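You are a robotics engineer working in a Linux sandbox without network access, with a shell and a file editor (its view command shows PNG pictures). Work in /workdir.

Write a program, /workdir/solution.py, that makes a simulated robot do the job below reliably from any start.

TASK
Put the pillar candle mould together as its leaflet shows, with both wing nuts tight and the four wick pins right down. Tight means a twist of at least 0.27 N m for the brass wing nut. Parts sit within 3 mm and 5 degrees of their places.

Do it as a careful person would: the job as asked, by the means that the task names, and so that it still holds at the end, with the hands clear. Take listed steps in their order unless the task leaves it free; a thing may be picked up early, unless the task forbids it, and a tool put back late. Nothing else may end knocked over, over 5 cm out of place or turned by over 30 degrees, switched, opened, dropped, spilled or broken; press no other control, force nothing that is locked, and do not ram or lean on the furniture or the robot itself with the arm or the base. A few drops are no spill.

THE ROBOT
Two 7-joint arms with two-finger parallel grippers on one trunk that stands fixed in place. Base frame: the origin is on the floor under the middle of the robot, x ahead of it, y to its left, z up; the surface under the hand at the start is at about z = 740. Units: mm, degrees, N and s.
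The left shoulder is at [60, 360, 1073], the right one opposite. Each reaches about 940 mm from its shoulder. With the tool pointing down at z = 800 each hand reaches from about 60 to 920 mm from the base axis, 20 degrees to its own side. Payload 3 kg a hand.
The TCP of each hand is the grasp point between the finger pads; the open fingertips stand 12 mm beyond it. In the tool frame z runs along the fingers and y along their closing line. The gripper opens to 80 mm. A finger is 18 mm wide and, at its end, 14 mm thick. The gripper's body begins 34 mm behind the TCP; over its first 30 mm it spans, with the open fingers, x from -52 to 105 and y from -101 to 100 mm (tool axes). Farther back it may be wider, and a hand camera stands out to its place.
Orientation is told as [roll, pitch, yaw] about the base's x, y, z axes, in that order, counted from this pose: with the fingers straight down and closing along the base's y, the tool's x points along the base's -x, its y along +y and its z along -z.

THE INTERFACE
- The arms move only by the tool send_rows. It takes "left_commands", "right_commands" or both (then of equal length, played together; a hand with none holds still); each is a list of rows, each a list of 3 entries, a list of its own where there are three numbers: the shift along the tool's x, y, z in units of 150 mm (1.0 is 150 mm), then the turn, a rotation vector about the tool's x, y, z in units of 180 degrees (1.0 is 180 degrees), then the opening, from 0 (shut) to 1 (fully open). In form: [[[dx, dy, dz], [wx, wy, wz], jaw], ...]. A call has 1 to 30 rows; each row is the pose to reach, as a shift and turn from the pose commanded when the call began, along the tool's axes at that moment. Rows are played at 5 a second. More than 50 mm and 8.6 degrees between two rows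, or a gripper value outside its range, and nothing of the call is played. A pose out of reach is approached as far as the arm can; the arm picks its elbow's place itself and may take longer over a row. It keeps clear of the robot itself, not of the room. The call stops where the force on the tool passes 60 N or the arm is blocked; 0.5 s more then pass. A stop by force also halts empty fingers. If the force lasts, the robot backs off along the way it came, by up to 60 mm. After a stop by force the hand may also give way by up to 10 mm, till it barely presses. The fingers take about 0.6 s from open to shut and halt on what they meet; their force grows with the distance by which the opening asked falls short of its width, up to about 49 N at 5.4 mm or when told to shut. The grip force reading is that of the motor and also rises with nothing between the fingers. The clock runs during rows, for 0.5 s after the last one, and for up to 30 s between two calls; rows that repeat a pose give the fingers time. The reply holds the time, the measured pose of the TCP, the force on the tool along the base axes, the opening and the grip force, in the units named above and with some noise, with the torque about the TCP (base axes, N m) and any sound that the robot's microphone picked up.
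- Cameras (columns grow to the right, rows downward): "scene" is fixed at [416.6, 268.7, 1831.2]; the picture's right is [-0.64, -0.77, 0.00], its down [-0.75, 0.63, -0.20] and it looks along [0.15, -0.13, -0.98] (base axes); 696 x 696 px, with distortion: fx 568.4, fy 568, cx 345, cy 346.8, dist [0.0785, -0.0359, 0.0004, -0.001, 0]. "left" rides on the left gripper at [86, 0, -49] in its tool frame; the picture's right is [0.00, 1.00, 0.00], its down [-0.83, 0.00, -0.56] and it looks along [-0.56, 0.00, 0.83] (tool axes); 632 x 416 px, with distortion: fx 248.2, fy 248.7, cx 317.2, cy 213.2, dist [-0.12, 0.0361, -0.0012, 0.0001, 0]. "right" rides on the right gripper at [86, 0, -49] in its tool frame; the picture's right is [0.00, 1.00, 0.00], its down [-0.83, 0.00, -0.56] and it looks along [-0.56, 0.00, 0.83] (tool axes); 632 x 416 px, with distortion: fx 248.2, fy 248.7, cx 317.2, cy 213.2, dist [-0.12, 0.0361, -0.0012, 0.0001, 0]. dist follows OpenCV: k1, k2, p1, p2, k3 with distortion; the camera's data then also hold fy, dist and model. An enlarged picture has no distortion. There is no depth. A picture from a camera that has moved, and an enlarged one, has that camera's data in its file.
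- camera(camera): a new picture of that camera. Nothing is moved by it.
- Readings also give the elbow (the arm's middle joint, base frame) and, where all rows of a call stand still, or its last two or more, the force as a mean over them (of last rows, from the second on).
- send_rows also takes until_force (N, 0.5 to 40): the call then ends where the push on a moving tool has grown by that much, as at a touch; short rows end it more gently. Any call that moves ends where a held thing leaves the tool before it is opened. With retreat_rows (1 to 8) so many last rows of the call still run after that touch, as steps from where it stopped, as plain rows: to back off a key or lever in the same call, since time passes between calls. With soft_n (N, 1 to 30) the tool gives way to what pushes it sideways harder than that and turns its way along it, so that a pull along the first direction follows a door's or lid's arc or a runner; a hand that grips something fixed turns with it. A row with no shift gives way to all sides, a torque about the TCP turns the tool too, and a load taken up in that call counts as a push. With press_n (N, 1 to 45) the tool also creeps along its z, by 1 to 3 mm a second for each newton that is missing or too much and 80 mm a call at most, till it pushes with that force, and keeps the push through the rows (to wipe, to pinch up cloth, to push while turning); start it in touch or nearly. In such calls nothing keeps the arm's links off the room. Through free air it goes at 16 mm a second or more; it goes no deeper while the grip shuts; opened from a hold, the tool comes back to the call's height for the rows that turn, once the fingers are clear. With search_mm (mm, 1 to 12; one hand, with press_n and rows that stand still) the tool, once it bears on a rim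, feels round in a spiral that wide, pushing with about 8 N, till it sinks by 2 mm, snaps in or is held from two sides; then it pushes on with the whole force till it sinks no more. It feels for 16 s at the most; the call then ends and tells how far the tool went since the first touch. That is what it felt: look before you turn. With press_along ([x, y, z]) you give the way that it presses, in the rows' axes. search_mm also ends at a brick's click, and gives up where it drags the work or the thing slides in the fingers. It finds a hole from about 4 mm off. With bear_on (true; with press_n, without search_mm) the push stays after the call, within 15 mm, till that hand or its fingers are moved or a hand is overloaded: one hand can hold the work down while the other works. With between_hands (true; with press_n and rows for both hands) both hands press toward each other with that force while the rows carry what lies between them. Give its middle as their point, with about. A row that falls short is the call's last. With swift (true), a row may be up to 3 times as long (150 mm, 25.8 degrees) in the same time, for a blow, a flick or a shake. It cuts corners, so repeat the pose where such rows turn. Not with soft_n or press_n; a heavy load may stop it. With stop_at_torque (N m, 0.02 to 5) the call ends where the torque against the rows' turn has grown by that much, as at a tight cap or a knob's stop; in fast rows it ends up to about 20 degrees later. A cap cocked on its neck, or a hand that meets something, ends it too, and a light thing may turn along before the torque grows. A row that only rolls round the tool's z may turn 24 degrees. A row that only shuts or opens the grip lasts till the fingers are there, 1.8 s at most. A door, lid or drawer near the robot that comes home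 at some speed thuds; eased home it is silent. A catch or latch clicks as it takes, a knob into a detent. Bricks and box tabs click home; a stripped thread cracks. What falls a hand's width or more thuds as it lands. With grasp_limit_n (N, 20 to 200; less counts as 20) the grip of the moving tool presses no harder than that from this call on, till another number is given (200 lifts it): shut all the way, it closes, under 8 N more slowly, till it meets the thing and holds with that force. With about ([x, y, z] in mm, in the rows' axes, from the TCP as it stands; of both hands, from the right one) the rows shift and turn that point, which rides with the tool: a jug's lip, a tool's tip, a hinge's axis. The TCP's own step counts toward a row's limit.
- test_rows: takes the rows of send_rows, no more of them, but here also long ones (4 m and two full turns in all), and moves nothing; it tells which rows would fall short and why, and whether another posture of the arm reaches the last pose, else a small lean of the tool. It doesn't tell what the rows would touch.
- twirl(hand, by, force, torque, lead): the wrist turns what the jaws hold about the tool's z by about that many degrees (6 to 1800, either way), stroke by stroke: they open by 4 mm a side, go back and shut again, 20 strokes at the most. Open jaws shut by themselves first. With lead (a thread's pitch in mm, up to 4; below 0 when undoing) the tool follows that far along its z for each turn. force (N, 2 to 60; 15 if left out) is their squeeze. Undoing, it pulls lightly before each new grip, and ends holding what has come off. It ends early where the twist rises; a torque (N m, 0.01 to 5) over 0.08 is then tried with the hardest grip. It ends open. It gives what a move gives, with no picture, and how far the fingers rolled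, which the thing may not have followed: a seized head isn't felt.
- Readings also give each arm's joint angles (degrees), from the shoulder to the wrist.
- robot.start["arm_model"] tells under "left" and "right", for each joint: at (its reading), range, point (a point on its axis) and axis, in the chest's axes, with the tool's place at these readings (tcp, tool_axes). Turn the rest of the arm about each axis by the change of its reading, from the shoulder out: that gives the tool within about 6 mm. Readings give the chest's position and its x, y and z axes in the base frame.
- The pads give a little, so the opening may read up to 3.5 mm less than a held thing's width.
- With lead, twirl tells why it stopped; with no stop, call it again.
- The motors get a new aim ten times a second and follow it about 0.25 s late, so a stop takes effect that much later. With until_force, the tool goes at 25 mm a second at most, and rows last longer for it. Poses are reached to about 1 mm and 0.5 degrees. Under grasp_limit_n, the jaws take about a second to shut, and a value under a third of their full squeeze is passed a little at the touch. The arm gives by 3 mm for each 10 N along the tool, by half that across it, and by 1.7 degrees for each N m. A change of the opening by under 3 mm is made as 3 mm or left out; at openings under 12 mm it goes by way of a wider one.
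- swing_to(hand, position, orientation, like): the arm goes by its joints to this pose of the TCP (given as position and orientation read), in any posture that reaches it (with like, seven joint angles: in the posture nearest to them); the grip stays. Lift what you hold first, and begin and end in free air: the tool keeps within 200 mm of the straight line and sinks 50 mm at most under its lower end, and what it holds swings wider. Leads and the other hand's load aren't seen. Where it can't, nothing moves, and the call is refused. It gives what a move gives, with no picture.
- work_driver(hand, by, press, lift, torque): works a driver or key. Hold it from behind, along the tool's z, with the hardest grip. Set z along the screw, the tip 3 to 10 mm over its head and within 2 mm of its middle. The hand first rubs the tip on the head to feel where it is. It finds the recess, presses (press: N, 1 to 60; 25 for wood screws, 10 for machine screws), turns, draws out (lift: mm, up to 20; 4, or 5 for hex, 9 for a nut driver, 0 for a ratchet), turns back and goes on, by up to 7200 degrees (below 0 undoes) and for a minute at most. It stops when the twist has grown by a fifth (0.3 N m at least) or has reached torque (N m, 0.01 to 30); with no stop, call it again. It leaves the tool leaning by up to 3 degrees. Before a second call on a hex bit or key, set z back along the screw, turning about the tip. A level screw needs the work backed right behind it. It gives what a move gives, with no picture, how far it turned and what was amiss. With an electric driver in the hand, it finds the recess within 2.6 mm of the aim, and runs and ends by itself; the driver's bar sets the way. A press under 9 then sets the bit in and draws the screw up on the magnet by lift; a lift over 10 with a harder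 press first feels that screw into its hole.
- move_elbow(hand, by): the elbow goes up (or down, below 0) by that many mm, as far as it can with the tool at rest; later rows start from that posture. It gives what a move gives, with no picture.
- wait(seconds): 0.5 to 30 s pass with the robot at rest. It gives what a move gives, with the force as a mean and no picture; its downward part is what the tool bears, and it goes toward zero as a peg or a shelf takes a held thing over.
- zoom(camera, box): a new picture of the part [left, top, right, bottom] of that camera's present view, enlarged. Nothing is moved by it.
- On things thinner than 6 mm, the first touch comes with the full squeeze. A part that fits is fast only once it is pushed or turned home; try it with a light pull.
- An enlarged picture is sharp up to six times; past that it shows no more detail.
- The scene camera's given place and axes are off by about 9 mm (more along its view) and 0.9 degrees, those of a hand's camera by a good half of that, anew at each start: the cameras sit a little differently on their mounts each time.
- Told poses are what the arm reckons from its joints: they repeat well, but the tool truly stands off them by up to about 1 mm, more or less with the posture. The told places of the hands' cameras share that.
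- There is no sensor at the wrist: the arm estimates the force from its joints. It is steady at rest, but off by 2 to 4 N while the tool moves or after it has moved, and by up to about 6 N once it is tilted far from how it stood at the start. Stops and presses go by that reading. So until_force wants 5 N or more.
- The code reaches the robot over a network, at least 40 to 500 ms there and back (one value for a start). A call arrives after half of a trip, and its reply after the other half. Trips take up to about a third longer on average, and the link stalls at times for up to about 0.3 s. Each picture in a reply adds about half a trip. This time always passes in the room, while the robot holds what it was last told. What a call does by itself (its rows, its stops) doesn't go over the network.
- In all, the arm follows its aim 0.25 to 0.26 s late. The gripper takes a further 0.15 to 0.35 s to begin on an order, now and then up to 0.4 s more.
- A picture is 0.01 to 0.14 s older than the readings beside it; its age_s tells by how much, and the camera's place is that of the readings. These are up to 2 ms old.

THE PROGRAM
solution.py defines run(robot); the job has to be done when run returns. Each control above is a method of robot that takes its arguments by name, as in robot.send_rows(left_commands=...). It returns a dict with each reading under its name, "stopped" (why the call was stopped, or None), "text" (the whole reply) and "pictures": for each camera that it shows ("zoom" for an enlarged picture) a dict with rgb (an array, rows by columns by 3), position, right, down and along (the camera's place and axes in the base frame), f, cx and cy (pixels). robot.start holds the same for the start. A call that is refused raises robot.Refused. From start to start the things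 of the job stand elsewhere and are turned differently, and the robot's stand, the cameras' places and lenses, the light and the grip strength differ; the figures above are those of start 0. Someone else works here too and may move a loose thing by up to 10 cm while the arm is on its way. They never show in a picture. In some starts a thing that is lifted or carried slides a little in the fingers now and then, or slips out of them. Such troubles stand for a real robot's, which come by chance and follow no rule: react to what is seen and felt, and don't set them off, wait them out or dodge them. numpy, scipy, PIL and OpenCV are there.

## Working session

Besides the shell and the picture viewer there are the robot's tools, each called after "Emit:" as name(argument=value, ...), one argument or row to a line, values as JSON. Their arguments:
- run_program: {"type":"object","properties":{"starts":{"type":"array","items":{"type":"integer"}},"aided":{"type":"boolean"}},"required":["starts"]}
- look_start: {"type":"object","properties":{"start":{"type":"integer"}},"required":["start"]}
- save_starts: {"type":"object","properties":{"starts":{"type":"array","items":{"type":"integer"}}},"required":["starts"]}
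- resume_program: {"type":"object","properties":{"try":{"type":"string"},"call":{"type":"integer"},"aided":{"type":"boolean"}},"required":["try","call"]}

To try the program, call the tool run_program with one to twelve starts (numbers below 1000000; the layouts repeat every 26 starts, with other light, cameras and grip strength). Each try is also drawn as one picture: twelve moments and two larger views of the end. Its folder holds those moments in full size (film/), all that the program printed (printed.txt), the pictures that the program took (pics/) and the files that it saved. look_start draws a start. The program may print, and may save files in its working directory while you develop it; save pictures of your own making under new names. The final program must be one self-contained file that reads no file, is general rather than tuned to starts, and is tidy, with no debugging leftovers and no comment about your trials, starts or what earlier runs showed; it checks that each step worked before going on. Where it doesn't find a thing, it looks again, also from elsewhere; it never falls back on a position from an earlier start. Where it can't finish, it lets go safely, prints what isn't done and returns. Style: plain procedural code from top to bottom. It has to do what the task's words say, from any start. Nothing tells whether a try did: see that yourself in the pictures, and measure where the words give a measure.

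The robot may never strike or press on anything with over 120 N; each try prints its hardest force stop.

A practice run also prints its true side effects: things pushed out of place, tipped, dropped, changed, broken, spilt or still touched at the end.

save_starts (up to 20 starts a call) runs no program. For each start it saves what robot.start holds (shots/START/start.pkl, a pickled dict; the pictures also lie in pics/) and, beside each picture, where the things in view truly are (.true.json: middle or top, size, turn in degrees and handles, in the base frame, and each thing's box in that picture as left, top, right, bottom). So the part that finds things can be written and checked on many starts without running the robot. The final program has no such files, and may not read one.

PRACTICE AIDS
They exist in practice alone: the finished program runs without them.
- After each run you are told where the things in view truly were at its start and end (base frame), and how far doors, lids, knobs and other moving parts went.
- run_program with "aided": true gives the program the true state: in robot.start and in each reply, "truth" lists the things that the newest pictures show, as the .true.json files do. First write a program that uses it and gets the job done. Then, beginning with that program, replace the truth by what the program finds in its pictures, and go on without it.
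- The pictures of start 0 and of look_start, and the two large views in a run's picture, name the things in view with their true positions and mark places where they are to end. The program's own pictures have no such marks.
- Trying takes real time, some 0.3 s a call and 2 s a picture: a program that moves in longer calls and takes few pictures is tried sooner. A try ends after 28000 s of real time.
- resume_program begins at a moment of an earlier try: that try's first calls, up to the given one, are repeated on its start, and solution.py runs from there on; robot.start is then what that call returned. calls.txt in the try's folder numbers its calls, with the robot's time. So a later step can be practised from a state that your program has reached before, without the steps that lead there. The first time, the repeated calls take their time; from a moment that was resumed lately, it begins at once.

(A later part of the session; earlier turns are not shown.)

```bash
cd /workdir/dev && cat p4_plan.py p5_survey.py
```

```text
# ---------------------------------------------------------------- keeping clear of things

def shell(xs, ys, zs):
    """Points all over the faces of a box."""
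    ticks = [np.linspace(low, high, int(abs(high - low) / 12) + 2) for low, high in (xs, ys, zs)]
    points = block(*ticks)
    return points[sum(np.isin(points[:, k], ticks[k][[0, -1]]) for k in range(3)) > 0]


HAND = np.vstack([shell((-22, 22), (-101, 101), (-34, -90)), shell((-52, -22), (-18, 18), (-44, -82)),
                  shell((78, 110), (-14, 14), (-47, -82)), shell((-20, 20), (45, 88), (-105, -135)),
                  *(shell((x, x + 12), (-12, 12), (-102 + x / 4, -110 + x / 4)) for x in (30, 45, 60)),
                  *(ring(45, z)[::3] for z in range(-100, -240, -20))])


def wrist_place(hand, position, axes):
    """Where the arm's wrist joint lies when the tool stands like this."""
    top = position - 207 * axes[:, 2]
    outward = top - SHOULDER[hand]
    outward -= outward.dot(axes[:, 2]) * axes[:, 2]
    return top - 88 * outward / length(outward)


def in_reach(hand, position, attitude):
    """Whether the arm takes this pose with its elbow up and its wrist joints clear of their ends."""
    axes = frame(attitude)
    arm = wrist_place(hand, position, axes) - SHOULDER[hand]
    stretch, twist = length(arm), SIDE[hand] * (attitude[0] - bearing(hand, position))
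    if not (270 < stretch < 709 and -192 < twist < (45 if attitude[1] < -20 else 105)):
        return False
    forearm = 12 + np.degrees(np.arccos((47600 + stretch ** 2) / (786 * stretch)) - np.arcsin(arm[2] / stretch))
    outward, sideways = np.degrees(np.arcsin(axes[:, 2] @ turn("z", heading(arm))[:, :2]))
    return outward < 10 or 90 - forearm - outward > abs(sideways) / 2 - 22


def yaws(hand, position, step=10):
    """The yaws that the wrist can take at this place."""
    return bearing(hand, position) + SIDE[hand] * np.arange(-195, 106, step)


def hull_points(hand, position, attitude, opening, load=None):
    """Points on the outside of the hand, the lower arm and the load."""
    axes = frame(attitude)
    wrist = wrist_place(hand, position, axes)
    inward = (SHOULDER[hand] - wrist) / length(SHOULDER[hand] - wrist)
    girth = ring(62, 0)[::6] @ np.array([np.cross(inward, UP), np.cross(inward, np.cross(inward, UP)), inward])
    arm = [wrist + reach * inward + girth for reach in range(-40, 200, 30)]
    carried = [carry(load.held, solid[::3]) for solid in solids_of(load.kind)] if load else []
    return np.vstack([carry((position, axes), np.vstack([HAND, *fingers(opening)[1:], *carried]))] + arm)


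def solids_of(kind):
    return SHAPES[kind].solids or [shell((-142, 142), (-26, 26), (0, PLATE_THICK))]


def slab(pose, half, top, middle=(0, 0), slope=0.0, radius=0.0):
    """An obstacle that is solid all the way down, with its top this high above the pose."""
    x, y, _ = carry(pose, [*middle, 0])
    yaw = np.radians(heading(pose[1][:, 0]))
    return [x, y, np.cos(yaw), np.sin(yaw), *half, radius, pose[0][2] + top, slope]


def column(points):
    middle = (points[:, :2].min(0) + points[:, :2].max(0)) / 2
    return slab(upright([*middle, 0]), (0, 0), points[:, 2].max(), radius=length(points[:, :2] - middle).max())


def obstacles(but=None):
    found = S.scenery + [slab(S.stand, (148, 37), STAND_TOP)]
    found += [slab(S.stand, (0, 0), ROD_TOP, (x, 0), radius=4) for x in RODS]
    for part in S.parts:
        if part is not but and part.held is None:
            if part.kind == "plate":
                found.append(slab(part.pose, (142, 26), PLATE_THICK))
            else:
                found += [column(carry(part.pose, solid)) for solid in solids_of(part.kind)]
    return np.array(found)


def gaps(points, around):
    """How far these points stay from each obstacle nearby."""
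    near = length(around[:, :2] - points[0, :2]) < 420 + around[:, 4:6].max(1)
    x, y, cos, sin, half_u, half_v, radius, top, slope = np.float32(around[near]).T[:, :, None]
    px, py, pz = np.float32(points).T
    u, v = (px - x) * cos + (py - y) * sin, (py - y) * cos - (px - x) * sin
    a, b = abs(u) - half_u, abs(v) - half_v
    beside = np.hypot(a.clip(0), b.clip(0)) + np.maximum(a, b).clip(None, 0) - radius
    above = (pz - top - slope * v.clip(-half_v, half_v)) / np.hypot(1, slope)
    return np.maximum(beside, above).min(1)


def cheapest(options, opening, but=None):
    """The best of some options (hand, position, attitude, cost), counting crowding; None if all hit something."""
    around, best = obstacles(but), None
    options = [(*way, cost + abs(way[2][0] - S.att[way[0]][0]) / 180 + S.dice.uniform(0, 5 * S.setbacks))
               for *way, cost in options]
    for hand, position, attitude, cost in sorted(options, key=lambda option: option[3]):
        if best and cost >= best.cost:
            break
        if in_reach(hand, position, attitude):
            points = hull_points(hand, position, attitude, opening)
            gap = gaps(points, around)
            cost += ((16 - gap).clip(0) ** 2).sum() / 16
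            if gap.min() > 0.5 and points[:, 2].min() > S.table + 0.5 and not (best and cost >= best.cost):
                best = SimpleNamespace(hand=hand, position=position, attitude=vec(*attitude), cost=cost)
    return best


def load_of(hand):
    return next((part for part in S.parts if part.held is not None and part.hand == hand), None)


def route(hand, position, attitude):
    """Way points up, across and down to a pose, high enough for the hand and its load to pass over all."""
    def drawn_in(place):
        outward = (place - SHOULDER[hand]) * (1, 1, 0)
        return place - outward * max(1 - 770 / length(outward), 0)
    start, begin, around = S.at[hand], S.att[hand], obstacles()
    level = [(start, begin), (position, attitude)]
    if length(attitude - begin) > 15:
        level[1:1] = (drawn_in(start), begin), (drawn_in(position), attitude)
        if max(abs(begin[1]), abs(attitude[1])) > 20 and abs(attitude[0] - begin[0]) > 20:
            level[2:2] = (drawn_in(start), begin * (1, 0, 0)), (drawn_in(position), attitude * (1, 0, 0))
    steps = [(a + share * (b - a), p + share * (q - p)) for (a, p), (b, q) in zip(level, level[1:])
             for share in np.linspace(0, 1, int(2 + length(b - a) / 15 + length(q - p) / 8))]
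    height = max(start[2], position[2])
    for place, turned in steps:
        while gaps(hull_points(hand, vec(*place[:2], height), turned, S.jaw[hand], load_of(hand)), around).min() < 18:
            height += 10
    return [(vec(*place[:2], height), turned) for place, turned in level] + [(position, attitude)]


def raise_elbow(hand):
    """Brings the elbow back up if it has wandered to one side."""
    sideways = (reading(hand, "elbow") - SHOULDER[hand]) @ turn("z", bearing(hand, S.at[hand]))[:, 1]
    if abs(sideways) > 140 and abs(S.att[hand][1]) < 12:
        S.reply = S.robot.move_elbow(hand=hand, by=150)
        resync(hand)


def travel(hand, position, attitude):
    """Goes to a pose by a clear way, with the other arm parked."""
    other = "right" if hand == "left" else "left"
    if length(S.at[other] - PARK[other]) > 20 and length(position - PARK[hand]) > 0:
        travel(other, PARK[other], (0, 0, 0))
    way = route(hand, vec(*position), vec(*attitude))
    for (last, before), (place, turned) in zip(way[:1] + way, way):
        if length(place - last) + length(turned - before) > 0.01 or place[2] > S.at[hand][2] + 2:
            go(hand, place, turned)
        if place is way[0][0] and not load_of(hand):
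            raise_elbow(hand)


def vantages(hand, target):
    """Two poses from which a hand's camera sees a place from different sides."""
    around, options = obstacles(), []
    for distance in (170, 240, 320, 420):
        for attitude in ((yaw, tilt, 0) for yaw in yaws(hand, target, 30) for tilt in (0, 15)):
            position = aim(hand, target, distance, attitude)
            eye = carry((position, frame(attitude)), S.mount[hand][0])
            screened = (gaps(np.linspace(target, eye, 30)[6:], around) < 8).any()
            options.append((hand, position, attitude, distance / 20 + 20 * screened))
    first = cheapest(options, 80)
    if not first:
        return []
    apart = [min(length((frame(option[2]) - frame(first.attitude)) @ S.mount[hand][1][:, 2]), 0.75) for option in options]
    return first, cheapest([(*way, cost - 25 * angle) for (*way, cost), angle in zip(options, apart)], 80)


# ---------------------------------------------------------------- getting to know the table

LOOKOUTS = (((560, 150, 1100), (0, 15, 0)), ((540, 380, 1080), (0, 15, 0)), ((750, 380, 1080), (0, 10, 0)),
            ((700, 30, 1080), (-20, 10, 0)), ((540, -40, 1080), (-10, 15, 0)))
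SHIFTS = ((0, 0, 0), (-70, 60, -20), (20, -50, -20))  # of the lookouts, for further looks


def go(hand, position=None, attitude=None, **options):
    stopped = move(hand, position, attitude, **options)
    if stopped:
        raise Trouble("the arm stopped on its way: " + stopped)


def look_round(shift=(0, 0, 0)):
    """Pictures of the whole work place from high above."""
    views = []
    for position, attitude in LOOKOUTS:
        go("left", vec(*position) + shift, attitude)
        views.append(look("left"))
    return views


def silhouettes(but=None):
    """The solids of the parts, as they may hide something in a picture."""
    return [carry(part.pose, solid) for part in S.parts if part is not but for solid in solids_of(part.kind)]


def stand_edges(views, spread, reach):
    """The stand's edges in those of the pictures that show it well."""
    fits = [fit([view], SHAPES["stand"], S.stand, spread, reach, rods(S.stand) + silhouettes()) for view in views]
    return [match for _, quality, matches in fits if quality > 0.6 for match in matches]


def calibrate_left(views):
    """Finds the stand, the table's height and how the left camera sits on its hand."""
    matches = stand_edges(views, (10, 10, 10, 0.7, 0.7, 3), 25)
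    S.stand = solve_mount("left", matches, S.stand, vec(30, 30, 30, 5))
    for yaw in (-180, -90, 0, 80):
        go("left", vec(*S.stand[0][:2], S.at["left"][2]), (yaw, 0, 0))
        go("left", S.stand[0] + 175 * UP)
        matches += stand_edges([look("left"), look("left", S.stand[0] + STAND_TOP * UP, 70)], (3, 3, 3, 0.5, 0.5, 1), 6)
    S.stand = solve_mount("left", matches, S.stand, vec(30, 30, 30, 5))
    set_jaws("left", 0)
    go("left", carry(S.stand, (RODS[0], 0, 175)), (0, 0, 0))
    go("left", carry(S.stand, (RODS[0], 0, ROD_TOP + TIP + 20)))
    if not move("left", S.at["left"] - 50 * UP, step=5, until_force=7):
        raise Trouble("the stand's rod is not where it was seen")
    S.table = S.at["left"][2] - TIP - ROD_TOP
    go("left", S.at["left"] + 50 * UP)
    S.stand = solve_mount("left", matches, (vec(*S.stand[0][:2], S.table), S.stand[1]), vec(5, 5, 0.01, 2))
    S.jaw["left"] = 80
    for yaw in heading(S.stand[1][:, 0]) + vec(-90, 90):
        go("left", S.stand[0] + 160 * UP, (yaw, 0, 0))
        go("left", S.stand[0] + 50 * UP)
        matches += stand_edges([look("left"), look("left", S.stand[0] + STAND_TOP * UP, 45)], (1, 1, 1, 0.2, 0.2, 0.5), 3)
        go("left", S.stand[0] + 160 * UP)
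    S.stand = solve_mount("left", matches, S.stand, vec(5, 5, 0.01, 2))
    S.calibrated.add("left")
    for view in views:
        view.eye = nudged(view.told, S.mount_error["left"])


def calibrate_right():
    target, views = carry(S.stand, (SEATS[-1], 0, 40)), []
    for vantage in vantages("right", target):
        travel("right", vantage.position, vantage.attitude)
        views += [look("right"), look("right", target, 80)]
    matches = stand_edges(views, (10, 10, 10, 0.7, 0.7, 1), 20)
    if matches:
        solve_mount("right", matches, S.stand, np.full(4, 0.01))
        S.calibrated.add("right")


def new_part(kind, pose):
    """held is the pose in the tool's frame, seat the place in the mould, sure whether the pose can be trusted."""
    S.parts.append(SimpleNamespace(kind=kind, pose=pose, held=None, hand=None, seat=None, done=False, sure=kind != "nut"))


def loose(kind):
    return [part for part in S.parts if part.kind == kind and part.seat is None]


def map_scenery(views):
    """Notes the leaflets, the neighbours' things, the pin holder and the plate's rest as obstacles."""
    _, leaflet = find_bar(views, "leaflet")
    foot = carry(inverse(S.bench), leaflet[0])[0]
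    left_edge, back = S.bench_width, (S.bench[0], S.bench[1] @ turn("z", -90))
    pins = np.array([pin.pose[0] for pin in loose("pin")])
    holder = upright([*pins[:, :2].mean(0), S.table], heading(np.linalg.svd(pins - pins.mean(0))[2][0]))
    rest = loose("plate")[0].pose
    S.scenery = [slab(leaflet, (210, 72), 135, (0, 66), slope=1.83),
                 slab(back, (250, 72), 135, (380, foot + 70), slope=1.83),
                 slab(back, (250, 72), 135, (-left_edge - 320, foot + 70), slope=1.83),
                 slab(S.bench, (300, 250), 78, (foot - 120, -312)),
                 slab(S.bench, (300, 250), 55, (foot - 120, left_edge + 280)),
                 slab(holder, (90, 25), HOLDER_TOP), slab(rest, (95, 38), -7), *(slab(rest, (22, 38), 0, (x, 0)) for x in (-73, 73))]


def survey():
    go("right", PARK["right"], (0, 0, 0))
    views = []
    for shift in SHIFTS:
        views += look_round(shift)
        learn_wood(views[0])
        if "left" not in S.calibrated:
            score, S.stand = find_bar(views, "stand")
            print("SCORE stand", score)
            if score < 0.4:
                continue
            calibrate_left(views)
        S.bench, S.bench_width = find_bench(views)
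        found = [("plate", *find_bar(views, "plate"))]
        for kind in SEEN_AT:
            for score, xy in spot(views, kind)[:len(PLACES[kind])]:
                found.append((kind, score, upright([*xy, S.table + PIN_IN_HOLDER * (kind == "pin")])))
            print("SCORE", kind, [(round(s, 2), p.round().tolist()) for s, p in spot(views, kind)[:len(PLACES[kind]) + 1]])
        print("SCORE plate", found[0][1], found[0][2][0])
        if sum(score > 0.25 for _, score, _ in found) == sum(map(len, PLACES.values())):
            for kind, _, pose in found:
                new_part(kind, pose)
            map_scenery(views)
            return calibrate_right()
    raise Trouble("not all parts of the mould are to be seen")
```

```bash
cd /workdir/dev && cat p6_handle.py
```

```text
# ---------------------------------------------------------------- picking up and putting down

def extent(part):
    return carry(part.pose, np.vstack(solids_of(part.kind)))


def middle_of(part):
    """The middle of a part, or of a pin's knob."""
    return carry(part.pose, solids_of("pin")[0]).mean(0) if part.kind == "pin" else extent(part).mean(0)


def in_front(view, piece, part):
    points = extent(part)
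    return piece[:, 2].max() > points[:, 2].max() - 8 and length(piece - view.eye[0]).min() < length(points - view.eye[0]).min()


def visible_shape(part):
    """A part's shape, less what is sunk in the mould or the holder, and squashed if it is rubber in a grip."""
    shape, scale, floor = SHAPES[part.kind], 1, vec(-np.inf, -np.inf, 0)
    if part.kind == "plug" and part.held is not None:
        scale = (1, (reading(part.hand, "opening") + 1.5) / WIDTH["plug"], 1)
    if part.kind in ("plug", "guide", "pin") and part.seat is not None:
        floor[2] = S.table + HOME[part.kind] + ENTRY[part.kind] - part.pose[0][2]
    elif part.kind == "pin" and part.hand is None:
        floor[2] = HOLDER_TOP - PIN_IN_HOLDER
        shape = shape_of(shape.solids + [ring(3.6, 0)])
    return shape_of([np.maximum(solid * scale, floor) for solid in shape.solids],
                    [mark * scale for mark in shape.marks], shape.shades)


def sight(part, views, spread, reach, axes=np.eye(3), needed=0.5):
    """Fits a part's pose to some pictures. Returns whether the part is there."""
    pieces = rods(S.stand) + silhouettes(part)
    blockers = [piece for piece in pieces if any(in_front(view, piece, part) for view in views)]
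    pose, quality, _ = fit(views, visible_shape(part), part.pose, spread, reach, blockers, axes)
    if quality > needed:
        part.pose = pose
    return quality > needed


def postures(kind):
    """The ways that a part may lie, as rotations."""
    ways = [(0, 0, 0)]
    if kind == "plate":
        ways += [(yaw, 0, 0) for yaw in range(-178, 0, 2)]
    elif kind == "nut":
        ways += [(yaw, 0, 0) for yaw in range(15, 180, 15)]
        ways += [(yaw, 90, roll) for yaw in range(0, 360, 15) for roll in (71, 90, 109)]
    elif kind == "pin":
        ways += [(yaw, 87, 0) for yaw in range(0, 360, 4)]
    elif kind == "tube":
        ways += [(yaw, slant, 0) for slant in (20, 70) for yaw in range(0, 360, 30)]
        ways += [(yaw, 90, 0) for yaw in range(0, 180, 10)]
    else:
        ways += [(0, 180, 0)] + [(yaw, slant, 0) for slant in (25, 55, 90, 150) for yaw in range(0, 360, 20)]
    return turn("ZYZ", ways)


def recognise(kind, views, place, blockers):
    """The pose in which a part lying on a place explains the pictures best, as (quality, pose)."""
    shape, guesses = SHAPES[kind], []
    for axes in postures(kind):
        points = np.vstack(solids_of(kind)) @ axes.T
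        middle = np.vstack(solids_of(kind)[:1 if kind == "pin" else None]).mean(0) @ axes.T
        pose, votes = (place - (*middle[:2], points[:, 2].min()), axes), 0
        for view in views:
            edge, normals, shades = outline(view, shape, pose, blockers)
            if len(edge) >= 10:
                edge = carry(pose, edge)
                votes += best_shift(view, project(view, edge), normals, shades, 12 * scale_at(view, edge))[1]
        guesses.append((votes, pose))
    guesses.sort(key=lambda guess: -guess[0])
    fits = [fit(views, shape, pose, (8, 8, 4, 8, 8, 8), 12, blockers) for _, pose in guesses[:8]]
    pose, quality, _ = max(fits, key=lambda result: result[1])
    return quality, pose


def taken(part, place):
    """Whether another part of the same kind is known to be at a place."""
    return any(other.kind == part.kind and other is not part and other.sure
               and length(middle_of(other)[:2] - place[:2]) < 20 for other in S.parts)


def examine(part, place):
    """Looks closely at a place from two sides. Returns whether the part is there, in whatever posture."""
    views, target = [], place + 12 * UP
    for vantage in vantages("left", target):
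        S.jaw["left"] = 80
        travel("left", vantage.position, vantage.attitude)
        views.append(look("left", target, {"plate": 160, "pin": 120}.get(part.kind, 75)))
    quality, pose = recognise(part.kind, views, place, rods(S.stand))
    print("EXAMINE", part.kind, quality, pose[0], lean(pose))
    if quality < 0.6 or taken(part, middle_of(SimpleNamespace(kind=part.kind, pose=pose))):
        return False
    part.pose = pose
    return True


def gripped(part, hand):
    return -4.5 - 13 * (part.kind == "plug") < reading(hand, "opening") - WIDTH[part.kind] < 3


def check_load(part):
    """Measures how a part lies in the fingers. Returns the picture, or None if the part is not made out."""
    part.pose = chain(tool_pose(part.hand), part.held)
    if not gripped(part, part.hand):
        raise Trouble("the " + part.kind + " has left the fingers")
    view = look(part.hand, extent(part), 12)
    spread = vec(2, 0.4, 2, 0.4, 1 if part.kind == "pin" else 3, 3 if part.kind == "nut" else 0.6)
    for slack, needed in ((1, 0.6), (3, 0.4)):
        if sight(part, [view], spread * slack, 6 * slack, view.tool[1], needed):
            shift, axes = chain(inverse(view.tool), part.pose)
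            part.held = shift - part.depth_error, axes
            return view
    return None


def grip_point(part, tilt):
    """Where the TCP holds a part: on its axis, but high enough for the finger tips to clear what it lies on."""
    point = carry(part.pose, (0, 0, GRIP_HEIGHT[part.kind]))
    floor = S.table if part.kind == "plate" else max(extent(part)[:, 2].min(), S.table)
    return vec(*point[:2], max(point[2], floor + 0.8 + abs(turn("y", tilt)[2]) @ (9, 0, TIP)))


def grip_yaw(part):
    return heading(part.pose[1][:, 2]) if lean(part.pose) > 12 else heading(part.pose[1][:, 0]) + 90


def grips(part, hand):
    """The ways to grip a part. A lying one is best taken with the tool leaning towards its top."""
    slant, axes, choices = lean(part.pose), part.pose[1], yaws(hand, part.pose[0])
    if part.kind in KEYED or slant > 12:
        choices = grip_yaw(part) + np.arange(-360, 361, 180)
    for yaw in choices:
        ideal = np.cos(np.radians(yaw - heading(axes[:, 2]))) * min(slant, 60) * (slant > 12)
        for tilt in (0, 10, -10, 20, -20, 30, -30, 40, -40, 48, -48) + (5, -5, 15, -15, 25, -25, 35, -35) * (len(choices) < 9):
            cost = min(abs(tilt - ideal) / 2, 20 + abs(tilt) / 4) if slant > 12 else 4 * (tilt != 0) + abs(tilt) / 10
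            yield hand, grip_point(part, tilt), (yaw, tilt, 0), cost + 60 * (hand == "right")


def best_grip(part):
    return cheapest([grip for hand in SIDE for grip in grips(part, hand)], WIDTH[part.kind] + 13, part)


def pick(part):
    grip = best_grip(part)
    if not grip:
        raise Trouble("there is no room to grip the " + part.kind)
    hand, attitude, before = grip.hand, grip.attitude, part.pose
    S.jaw[hand] = WIDTH[part.kind] + 13
    travel(hand, grip.position + 70 * UP, attitude)
    spread = (5, 5, 0.2, 1.5, 1.5, 3) if part.kind == "pin" or lean(before) > 12 else (5, 5, 0.2, 0.1, 0.1, 3)
    if not sight(part, [look(hand, extent(part), 25)], spread, 12):
        raise Trouble("the " + part.kind + " is not where it was")
    position = grip_point(part, attitude[1])
    if part.kind in KEYED or lean(before) > 15:
        attitude[0] += wrap(grip_yaw(part) - attitude[0], 180)
    go(hand, position + 25 * UP, attitude)
    go(hand, position, step=8, until_force=10)
    set_jaws(hand, 0)
    if not gripped(part, hand):
        raise Trouble("the grip on the " + part.kind + " failed")
    shift, axes = chain(inverse(tool_pose(hand)), part.pose)
    shift[1] = -GRIP_HEIGHT[part.kind] * axes[1, 2]
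    part.hand, part.held = hand, (shift, axes if part.kind in KEYED else axes @ turn("z", heading(axes[1]) - 90))
    part.depth_error, ray = 0, shift - S.mount[hand][0]
    if part.kind != "pin" and check_load(part):  # a picture tells distance poorly, so later ones go by this one
        part.depth_error = ray * ray.dot(part.held[0] - shift) / ray.dot(ray)
        part.held = part.held[0] - part.depth_error, part.held[1]


def carrying(part, place, yaw):
    """The tool's position and attitude that stand a held part upright at a place."""
    x, y, z = part.held[1][:, 2]
    attitude = vec(yaw, heading((np.hypot(y, z), x)), heading((-z, -y)))
    return place - frame(attitude) @ part.held[0], attitude


def let_go(part):
    hand = part.hand
    part.pose = chain(tool_pose(hand), part.held)
    set_jaws(hand, WIDTH[part.kind] + 11)
    part.held = None
    go(hand, S.at[hand] + 60 * UP, step=20)


def free_spots(near):
    """Places on the table with much room round them, that the left hand reaches from straight above."""
    around = obstacles()
    spots = block(np.arange(460, 740, 20), np.arange(-100, 520, 20), (S.table,))
    room = np.array([gaps(spot[None], around).min() for spot in spots])
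    worth = room.clip(None, 110) - length(spots - near) / 40 - (length((spots - SHOULDER["left"])[:, :2]) - 720).clip(0)
    for _ in range(6):
        best = spots[worth.argmax()]
        worth[length(spots - best) < 70] = -np.inf
        yield best


def resting(part, spot, attitude):
    """Where the tool has to be for its load to touch the table at a spot."""
    points = carry(chain((np.zeros(3), frame(attitude)), part.held), np.vstack(solids_of(part.kind)))
    return spot - (*points[:, :2].mean(0), points[:, 2].min())


def landings(part, spots):
    """The ways to put a held part down: upright, else on its side, else as it was taken."""
    x, _, z = part.held[1][:, 2]
    erect, hand = heading((-z, x)), part.hand
    for spot in spots:
        for tilt in {S.att[hand][1].round(), 0, *np.linspace(-55, 55, 23), erect if abs(erect) < 55 else 0}:
            slant = abs(wrap(tilt - erect))
            if slant < FALLS_UPRIGHT.get(part.kind, 0):
                cost = slant
            elif abs(slant - 90) < 11 or abs(slant - lean(part.pose)) < 3:
                cost = 100 + abs(slant - 90)
            else:
                continue
            for yaw in yaws(hand, spot, 15):
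                position, extra = resting(part, spot, (yaw, tilt, 0)), 0
                if slant > 45:  # it has to be taken up again with the tool leaning towards its top
                    top = wrap(heading(frame((yaw, tilt, 0)) @ part.held[1][:, 2]))
                    again = cheapest([("left", position, (top, 45, 0), 0)], WIDTH[part.kind] + 13)
                    extra = again.cost if again else 50
                yield hand, position, (yaw, tilt, 0), cost + extra


def set_down(part):
    """Puts a held part down on a free spot, as nearly upright as the hand can."""
    landing = cheapest(landings(part, free_spots(part.pose[0])), WIDTH[part.kind] + 11)
    if not landing:
        raise Trouble("there is no room to put the " + part.kind + " down")
    hand, attitude = part.hand, landing.attitude
    spot = landing.position - resting(part, np.zeros(3), attitude)
    travel(hand, landing.position + 12 * UP, attitude)
    if check_load(part):
        go(hand, resting(part, spot, attitude) - 0.7 * UP, step=4)
    else:
        move(hand, resting(part, spot, attitude) - 8 * UP, step=3, until_force=7)
    let_go(part)
```

```bash
cd /workdir/dev && cat p7_build.py p8_main.py; cat x_hook.py x_run.py lg.sh ll.sh
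```

```text
# ---------------------------------------------------------------- putting parts in their places

def occupant(kind, seat):
    return next((part for part in S.parts if part.kind == kind and part.seat == seat), None)


def host_of(kind, seat):
    """The part that receives this one; None where the stand does."""
    return occupant(HOST.get(kind), 0 if HOST.get(kind) == "plate" else seat)


def home(kind, seat):
    """Where a part's foot belongs: centred on what receives it."""
    host, centre = host_of(kind, seat), carry(S.stand, (seat, 0, 0))
    if host and kind != "nut":
        centre = carry(host.pose, (seat * (kind == "guide"), 0, 0))
    return vec(*centre[:2], S.table + HOME[kind])


def sits_at(part, place, short):
    off = part.pose[0] - place
    return length(off - np.clip(off[2], 0, short) * UP) < 2.8 and lean(part.pose) < 4


def seen_in_place(part, views=None, short=0.0):
    """Whether a part is seen in its place in the mould, or at most that much short of it."""
    place, nut = home(part.kind, part.seat), part.kind == "nut"
    guess = upright(place + np.clip(part.pose[0][2] - place[2], 0, short) * UP, heading((part.pose if nut else S.stand)[1][:, 0]))
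    spread = (0.7, 0.7, 2, 0.3, 0.3, 10) if nut else (1.5, 1.5, 0.3 + short / 4, 0.7, 0.7, 1)
    for angle in range(0, 180 if nut else 1, 20):
        part.pose = chain(guess, upright((0, 0, 0), angle))
        views = views or [look(part.hand, extent(part), 15)]
        if sight(part, views, spread, 3 + short / 3, needed=0.6 if nut else 0.5):
            return sits_at(part, place, short)
    return False


def shift_mould(pose):
    for part in S.parts:
        if part.seat is not None:
            part.pose = chain(pose, chain(inverse(S.stand), part.pose))
    S.stand = pose


def look_at_mould():
    """Pictures of the mould from both its long sides. Notes where it stands now."""
    views, across = [], heading(S.stand[1][:, 0]) + vec(-90, 90)
    S.jaw["left"] = 80
    for yaw in sorted(across, key=lambda angle: abs(angle - S.att["left"][0])):
        travel("left", S.stand[0] + 190 * UP, (yaw, 0, 0))
        views.append(look("left", carry(S.stand, block((-150, 150), (-40, 40), (0, ROD_TOP))), 10))
    for reach in (12, 0):
        pose, quality, _ = fit(views, SHAPES["stand"], S.stand, (4, 4, 0.05, 0.02, 0.02, 2), reach, rods(S.stand) + silhouettes())
        if quality < 0.45:
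            raise Trouble("the stand is not where it was")
        shift_mould(pose)
    return views


def best_seating(part, seat):
    """The best way to hold a part in its place, or None if this grip does not allow any."""
    kind, hand, place = part.kind, part.hand, home(part.kind, seat)
    choices = {"plate": heading(S.stand[1][:, 0]) + vec(-90, 90), "nut": [bearing(hand, place) + 70]}
    ways = [carrying(part, place + (1 + 20 * (kind == "pin")) * UP, yaw) for yaw in choices.get(kind, yaws(hand, place, 6))]
    if kind not in ("plate", "pin") and (hand == "right" or abs(ways[0][1][1]) > 23):
        return None
    return cheapest([(hand, *way, 0) for way in ways], WIDTH[kind] + 11)


def fetch(part, seat):
    """Takes a part up so that it can go into its place, by way of a free spot if need be. Returns the yaw for it."""
    for _ in range(5):
        pick(part)
        seating = best_seating(part, seat)
        if seating:
            return seating.attitude[0]
        set_down(part)
        if lean(part.pose) < 6:
            part.pose = upright([*part.pose[0][:2], S.table], heading(part.pose[1][:, 0]))
        elif not examine(part, vec(*middle_of(part)[:2], S.table)):
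            raise Trouble("the " + part.kind + " did not stay where it was put")
    raise Trouble("no grip on the " + part.kind + " suits its place")


def start_thread(nut, place, yaw):
    """Gives a held nut its first turn on the rod and pulls lightly. Returns whether the thread has taken."""
    for angle in (60, 120, 180, 240):
        go("left", *carrying(nut, place - (0.5 + THREAD_PITCH * angle / 360) * UP, yaw - angle), rest=0)
    pause()
    low = reading("left", "position")
    go("left", low + 2.5 * UP, rest=3)
    print("PULL", reading("left", "position") - low, reading("left", "contact_force"))
    rise = reading("left", "position")[2] - low[2]
    go("left", low)
    return rise < 9


def arm_error(part, seat, view):
    """How far off its known place the mould appears from the arm's present posture."""
    host = host_of(part.kind, seat)
    shape, pose = (visible_shape(host), host.pose) if host else (SHAPES["stand"], S.stand)
    blockers = [piece for piece in rods(S.stand) + silhouettes(host) if piece[:, 2].max() > pose[0][2] + 12]
    seen, quality, _ = fit([view], shape, pose, (0.3, 0.3, 0.01, 0.01, 0.01, 0.01), 0, blockers)
    print("ARM", seen[0] - pose[0], quality)
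    return (seen[0] - pose[0]) * (quality > 0.6 and length(seen[0] - pose[0]) < 2)


def insert(part, seat, yaw):
    """Lowers a held part into its place, feeling for it, and lets go."""
    kind, hand, place = part.kind, part.hand, home(part.kind, seat)
    short = LATER.get(kind, 0)
    position, attitude = carrying(part, place, yaw)
    travel(hand, position + (ENTRY[kind] + 12) * UP, attitude)
    for offset in ((0, 0), (0, 0), (1.4, 0), (-1.4, 0), (0, 1.2), (0, -1.2), (2.8, 0), (-2.8, 0)):
        view = check_load(part)
        if not view:
            raise Trouble("the " + kind + " is not made out in the fingers")
        if kind == "plate":
            yaw += wrap(heading(S.stand[1][:, 0]) - heading(frame(carrying(part, place, yaw)[1]) @ part.held[1][:, 0]), 180)
        target = place + arm_error(part, seat, view) + turn("z", yaw)[:, :2] @ offset
        position, attitude = carrying(part, target, yaw)
        go(hand, position + (ENTRY[kind] + 4) * UP, attitude)
        move(hand, position + (short - 5) * UP, step=5 if kind == "pin" else 2.5, until_force=8)
        rest = reading(hand, "position")[2] - position[2]
        print("REST", kind, rest - short, reading(hand, "contact_force"))
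        if not gripped(part, hand):
            raise Trouble("the " + part.kind + " left the fingers")
        if rest < short + (2.2 if kind == "plug" else 3) and (kind != "nut" or start_thread(part, target + short * UP, yaw)):
            part.seat = seat
            return let_go(part)
        go(hand, position + (ENTRY[kind] + 8) * UP, step=10)
    raise Trouble("the " + kind + " does not go into its place")


def twist():
    pause(1)
    return reading("left", "torque")[2]


def turn_nut(end, swing):
    """Turns the fingers clockwise to that yaw, or until the nut is tight. Returns whether it is."""
    idle = twist() if swing < 10 else None
    while S.att["left"][0] > end + 2 and move("left", None, (end, 0, 0), swing=swing, stop_at_torque=0.45 if idle is None else 0.3):
        if idle is None:
            return False
        for _ in range(8):
            go("left", None, S.att["left"] - (2.5, 0, 0))
            held = twist() - idle
            print("TWIST", held, S.att["left"], S.reply.get("sound"))
            if held > TIGHT:
                return True
            if held < 0.12:
                break
        else:
            raise Trouble("the stand turns with the nut")
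    return False


def screw_down(nut):
    """Runs a nut down and tightens it, half a turn at a time, with the fingers between its wings."""
    place = home("nut", nut.seat)
    end = bearing("left", place) - 150
    nut.hand, S.jaw["left"] = "left", 20
    travel("left", vec(*place[:2], nut.pose[0][2] + 40), (end, 0, 0))
    for _ in range(26):
        if not seen_in_place(nut, None, LATER["nut"]):
            raise Trouble("the nut is not seen on its rod")
        foot, wings = nut.pose[0][2], heading(nut.pose[1][:, 0])
        print("NUT", nut.pose[0] - place, wings)
        go("left", None, (end + 60 + (wings - end - 80) % 180, 0, 0), swing=23)
        raise_elbow("left")
        go("left", vec(*place[:2], foot + 15), step=5, until_force=10)
        tight = turn_nut(end, 23 if foot > place[2] + 1.5 else 4)
        yaw = S.att["left"][0]
        nut.pose = upright([*place[:2], max(foot - THREAD_PITCH / 2, place[2])], yaw + WING_PLAY)
        go("left", None, (yaw + 8, 0, 0), rest=0)
        go("left", vec(*place[:2], foot + 40))
        if tight:
            return
    raise Trouble("the nut does not come tight")


def press_down(pin):
    """Presses a pin's knob with the shut fingers until it lies on its guide."""
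    top = home("pin", pin.seat) + (PIN_LENGTH + TIP) * UP
    way = cheapest([(hand, top, (yaw, 0, 0), 9 * (hand != pin.hand)) for hand in SIDE for yaw in yaws(hand, top)], 0, pin)
    if not way:
        raise Trouble("there is no room to press the pin down")
    pin.hand, S.jaw[way.hand] = way.hand, 0
    travel(way.hand, top + 45 * UP, way.attitude)
    set_jaws(way.hand, 0)
    for force in (10, 25, 40):
        touched = move(way.hand, top - (5 + force / 2.5) * UP, step=4 if force == 10 else 2, until_force=force)
        rest = reading(way.hand, "position")[2] - top[2]
        print("PRESS", rest, reading(way.hand, "contact_force"), S.reply.get("sound"))
        go(way.hand, top + (max(rest, 0) + 3) * UP)
        if rest < 1.2:
            break
    S.jaw[way.hand] = 40
    go(way.hand, top + 45 * UP)
    if not touched or abs(rest) > 2:
        raise Trouble("the pin does not go right down")


def fit_part(kind, seat):
    """Fills one place of the mould and checks it."""
    part = occupant(kind, seat)
    views = look_at_mould() if part and kind not in LATER else None
    if not part:
        part = min(loose(kind), key=lambda candidate: getattr(best_grip(candidate), "cost", np.inf))
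        part.sure = False
        insert(part, seat, fetch(part, seat))
    if kind == "nut":
        screw_down(part)
        views = look_at_mould()
        if not seen_in_place(occupant("plate", 0), views):
            raise Trouble("the plate is out of its place")
    if kind == "pin":
        press_down(part)
    if not seen_in_place(part, views):
        raise Trouble("the " + kind + " is not seen in its place")
    part.done = part.sure = True


# ---------------------------------------------------------------- after a setback

def clear_hand(hand):
    """Puts down what a hand holds, opens it and lifts it."""
    pause()
    resync(hand)
    part = load_of(hand)
    if part:
        part.pose = chain(tool_pose(hand), part.held)
        if gripped(part, hand):
            try:
                return set_down(part)
            except Trouble as trouble:
                print("While putting down:", trouble)
                if gripped(part, hand):
                    move(hand, vec(*S.at[hand][:2], S.table + 8), until_force=8)
        part.held = None
    set_jaws(hand, min(reading(hand, "opening") + 8, 80))
    go(hand, vec(*S.at[hand][:2], max(S.at[hand][2], S.table + 170)), step=20)


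def audit():
    """Checks the stand and the uppermost parts of the mould. Those that are not in place count as loose again."""
    try:
        views = look_at_mould()
    except Trouble:
        travel("left", *LOOKOUTS[0])
        shift_mould(find_bar(look_round(), "stand")[1])
        views = look_at_mould()
    for part in [part for part in S.parts if part.seat is not None]:
        hosts = [host_of(other.kind, other.seat) for other in S.parts if other.seat is not None]
        if any(host is part for host in hosts) or part.kind == "tube" and occupant("plate", 0):
            continue
        part.sure = seen_in_place(part, views, 0 if part.done else LATER.get(part.kind, 0))
        if not part.sure:
            print("A", part.kind, "is not in its place.")
            part.seat, part.done = None, False


def strays(part, views):
    """The places that look like a lost part and where no other is known to be, the likeliest first."""
    if part.kind == "plate":
        part.pose = find_bar(views, "plate")[1]
        return [part.pose[0], vec(*part.pose[0][:2], S.table)]
    around, found = obstacles(part), []
    for floor in (0, 20, HOME["nut"]):
        for score, xy in spot(views, part.kind, floor) + spot(views, part.kind, floor, fallen=True):
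            place = vec(*xy, S.table + floor)
            borne = floor == 0 or gaps(place[None] - 12 * UP, around).min() < 5
            if borne and gaps(place[None] + 14 * UP, around).min() > 0 and not taken(part, place):
                found.append((score - length(place - part.pose[0]) / 2000, place))
    places = []
    for _, place in sorted(found, key=lambda entry: -entry[0]):
        if all(length((place - other)[:2]) > 15 for other in places):
            places.append(place)
    return places[:4]


def search(part):
    """Looks for a part where it was last, then all over the table from several places."""
    in_holder = part.kind == "pin" and part.hand is None
    if not in_holder:
        place = vec(*middle_of(part)[:2], max(extent(part)[:, 2].min(), S.table))
        while place[2] > S.table and gaps(place[None], obstacles(part)).min() > 2:
            place[2] -= 1
        if examine(part, place):
            return
    for shift in SHIFTS:
        S.jaw["left"] = 80
        travel("left", *LOOKOUTS[0])
        views = look_round(shift)
        if part.kind == "pin":
            for score, xy in spot(views, "pin"):
                if score > 0.4 and not taken(part, xy):
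                    part.pose, part.hand = upright([*xy, S.table + PIN_IN_HOLDER]), None
                    return
        if any(examine(part, place) for place in strays(part, views)):
            return
    raise Trouble("a " + part.kind + " is nowhere to be seen")


def locate(part):
    """Finds a part whose pose is in doubt, and notes if it has come to lie in a place of the mould."""
    search(part)
    part.sure = True
    for kind, seat in open_places():
        if kind == part.kind == open_places()[0][0] and not occupant(kind, seat) and sits_at(part, home(kind, seat), LATER.get(kind, 0)):
            part.seat = seat


def open_places():
    return [(kind, seat) for kind, seats in PLACES.items() for seat in seats if not getattr(occupant(kind, seat), "done", False)]


def assemble():
    """Fills the places in the leaflet's order, and looks everything over after a setback and at the end."""
    doubt, mishaps = False, 0
    while S.setbacks < 8 and mishaps < 25:
        try:
            if doubt or not open_places():
                for hand in SIDE:
                    clear_hand(hand)
                audit()
                if not open_places():
                    return
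            for part in S.parts:
                if not part.sure:
                    locate(part)
            fit_part(*open_places()[0])
            doubt, S.setbacks = False, 0
        except (Trouble, S.robot.Refused) as trouble:
            print("Setback:", trouble)
            doubt, mishaps, S.setbacks = True, mishaps + 1, S.setbacks + 1


def run(robot):
    begin(robot)
    try:
        survey()
        assemble()
        for hand in SIDE:
            clear_hand(hand)
            travel(hand, PARK[hand], (0, 0, 0))
    except (Trouble, robot.Refused) as trouble:
        print("Stopped:", trouble)
    missing = [kind for kind, _ in open_places()]
    print("Not done: " + ", ".join(missing) if missing else "The mould is put together.")


import pickle, time
np.set_printoptions(suppress=True, linewidth=200, precision=2)
_n = [0]
def dump(view, name=None):
    d = dict(vars(view)); d.pop('soft'); d.pop('tone', None)
    pickle.dump(d, open((name or 'v%03d' % view.n) + '.pkl', 'wb'))
_look = look
def look(*a, **k):
    v = _look(*a, **k); v.n = _n[0]; _n[0] += 1; dump(v); return v
def info(hand='left'):
    return f"p{reading(hand,'position')} a{tool_attitude(hand)} F{reading(hand,'contact_force')} Tz{reading(hand,'torque')[2]} o{reading(hand,'opening')} g{reading(hand,'gripper_force')} q{reading(hand,'joint angles').astype(int)} E{((reading(hand, "elbow") - SHOULDER[hand]) @ turn("z", bearing(hand, S.at[hand]))[:, 1]):.0f} t{S.reply['clock']} T{time.time()-_t0:.0f} c{time.process_time():.0f}"
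_t0 = time.time()
def save_state(name):
    d = {k: v for k, v in vars(S).items() if k not in ('robot', 'reply')}
    pickle.dump(d, open(name + '.state', 'wb')); LOG(f"STATE {name} t{S.reply['clock']}")
_fit = fit
_names = {id(v): k for k, v in SHAPES.items()}
def fit(views, shape, guess, spread, reach=0.0, blockers=(), axes=np.eye(3)):
    pose, q, m = _fit(views, shape, guess, spread, reach, blockers, axes)
    if S.parts and not _quiet:
        d = (pose[0] - guess[0]) @ axes; r = Rotation.from_matrix(pose[1] @ guess[1].T).as_rotvec(degrees=True) @ axes
        LOG(f"  fit {_names.get(id(shape))} v{views[0].n} q{q:.2f} n{sum(len(x[1]) for x in m)} d{d} r{r}")
        for v in views:
            pickle.dump((_names.get(id(shape)), guess, spread, reach, list(blockers), axes, pose, q, shape), open(f'f{v.n:03d}_{_names.get(id(shape))}_{len(_log)}.pkl', 'wb'))
    return pose, q, m
_log = []
_vs = visible_shape
def visible_shape(part):
    s = _vs(part); _names[id(s)] = part.kind; return s
def LOG(*a):
    s = " ".join(map(str, a))
    _log.append(s); open('log.txt', 'a').write(s + '\n')
_send = send
def send(hand, rows, **o):
    r = _send(hand, rows, **o)
    LOG(f"    {hand[0]} {len(rows)}r e{reading(hand,'position')-S.at[hand]} {info(hand)} {o or ''} {(r or '')[:75]} {S.reply.get('sound') or ''}")
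    return r
def wrap_log(name):
    f = globals()[name]
    def g(*a, **k):
        LOG(f"{name} " + ' '.join(f"{x.kind}@{x.pose[0]}" if hasattr(x, 'kind') else str(x)[:40] for x in a)); t = time.time()
        r = f(*a, **k)
        return r
    globals()[name] = g
print = LOG
def load_state(robot, f):
    begin(robot) if 'pictures' in robot.start and 'left' in robot.start['pictures'] and 'right' in robot.start['pictures'] else None
    for k, v in pickle.load(open('/workdir/runs/' + f + '.state', 'rb')).items(): setattr(S, k, v)
    S.robot, S.reply = robot, robot.start
    if 'left_position' not in S.reply: pause()
    for h in SIDE:
        resync(h)
        if not load_of(h): S.jaw[h] = float(reading(h, 'opening'))
    if not hasattr(S, 'dice'):
        S.setbacks, S.dice = 0, np.random.default_rng(0)
        for p in S.parts:
            p.done, p.sure, p.depth_error = p.placed, True, 0
            x = carry(inverse(S.stand), p.pose[0])
            p.seat = min(PLACES[p.kind], key=lambda s: abs(s - x[0])) if p.placed or p.pose[0][2] > S.table + 90 else None
_quiet = []
_rec = recognise
def recognise(kind, views, place, blockers):
    _quiet.append(1); q, pose = _rec(kind, views, place, blockers); _quiet.pop()
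    for v in views:
        pickle.dump((kind, pose, None, 0, list(blockers), None, pose, q, SHAPES[kind]), open(f'f{v.n:03d}_{kind}_{len(_log)}.pkl', 'wb'))
    LOG(f"  recognise {kind} v{[v.n for v in views]} at {place}")
    return q, pose
for _f in 'pick set_down insert screw_down press_down look_at_mould examine search audit clear_hand calibrate_right'.split(): wrap_log(_f)
_fp = fit_part
def fit_part(kind, seat):
    if seat == PLACES[kind][0]: save_state(kind)
    LOG(f"=== {kind} {seat} t{S.reply['clock']} T{time.time()-_t0:.0f}")
    _fp(kind, seat)
_run = run
def run(robot):
    try:
        _run(robot)
    finally:
        save_state('end')
_sd = screw_down
def screw_down(nut):
    global TIGHT
    TIGHT = 0.85 if nut.seat < 0 and not S.setbacks else 0.42
    _sd(nut)
#!/bin/sh
# lg.sh run [pattern] : condensed log
grep -v '^    [lr] ' /workdir/runs/$1/log.txt | grep -E "${2:-.}" | sed 's/  */ /g; s/\[ /[/g; s/ \]/]/g; s/\([0-9]\.[0-9][0-9]\)[0-9]*/\1/g' | cut -c1-${3:-150}
#!/bin/sh
# ll.sh run pattern before after [nth] : raw log around a match
n=$(grep -n -E "$2" /workdir/runs/$1/log.txt | sed -n "${5:-1}p" | cut -d: -f1)
sed -n "$((n-$3)),$((n+$4))p" /workdir/runs/$1/log.txt | sed 's/  */ /g; s/\[ /[/g; s/ \]/]/g; s/\([0-9]\.[0-9][0-9]\)[0-9]*/\1/g; s/stopped in row/STOP/; s/ (left hand)//; s/ c[0-9]* / /' | cut -c1-${6:-200}
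```

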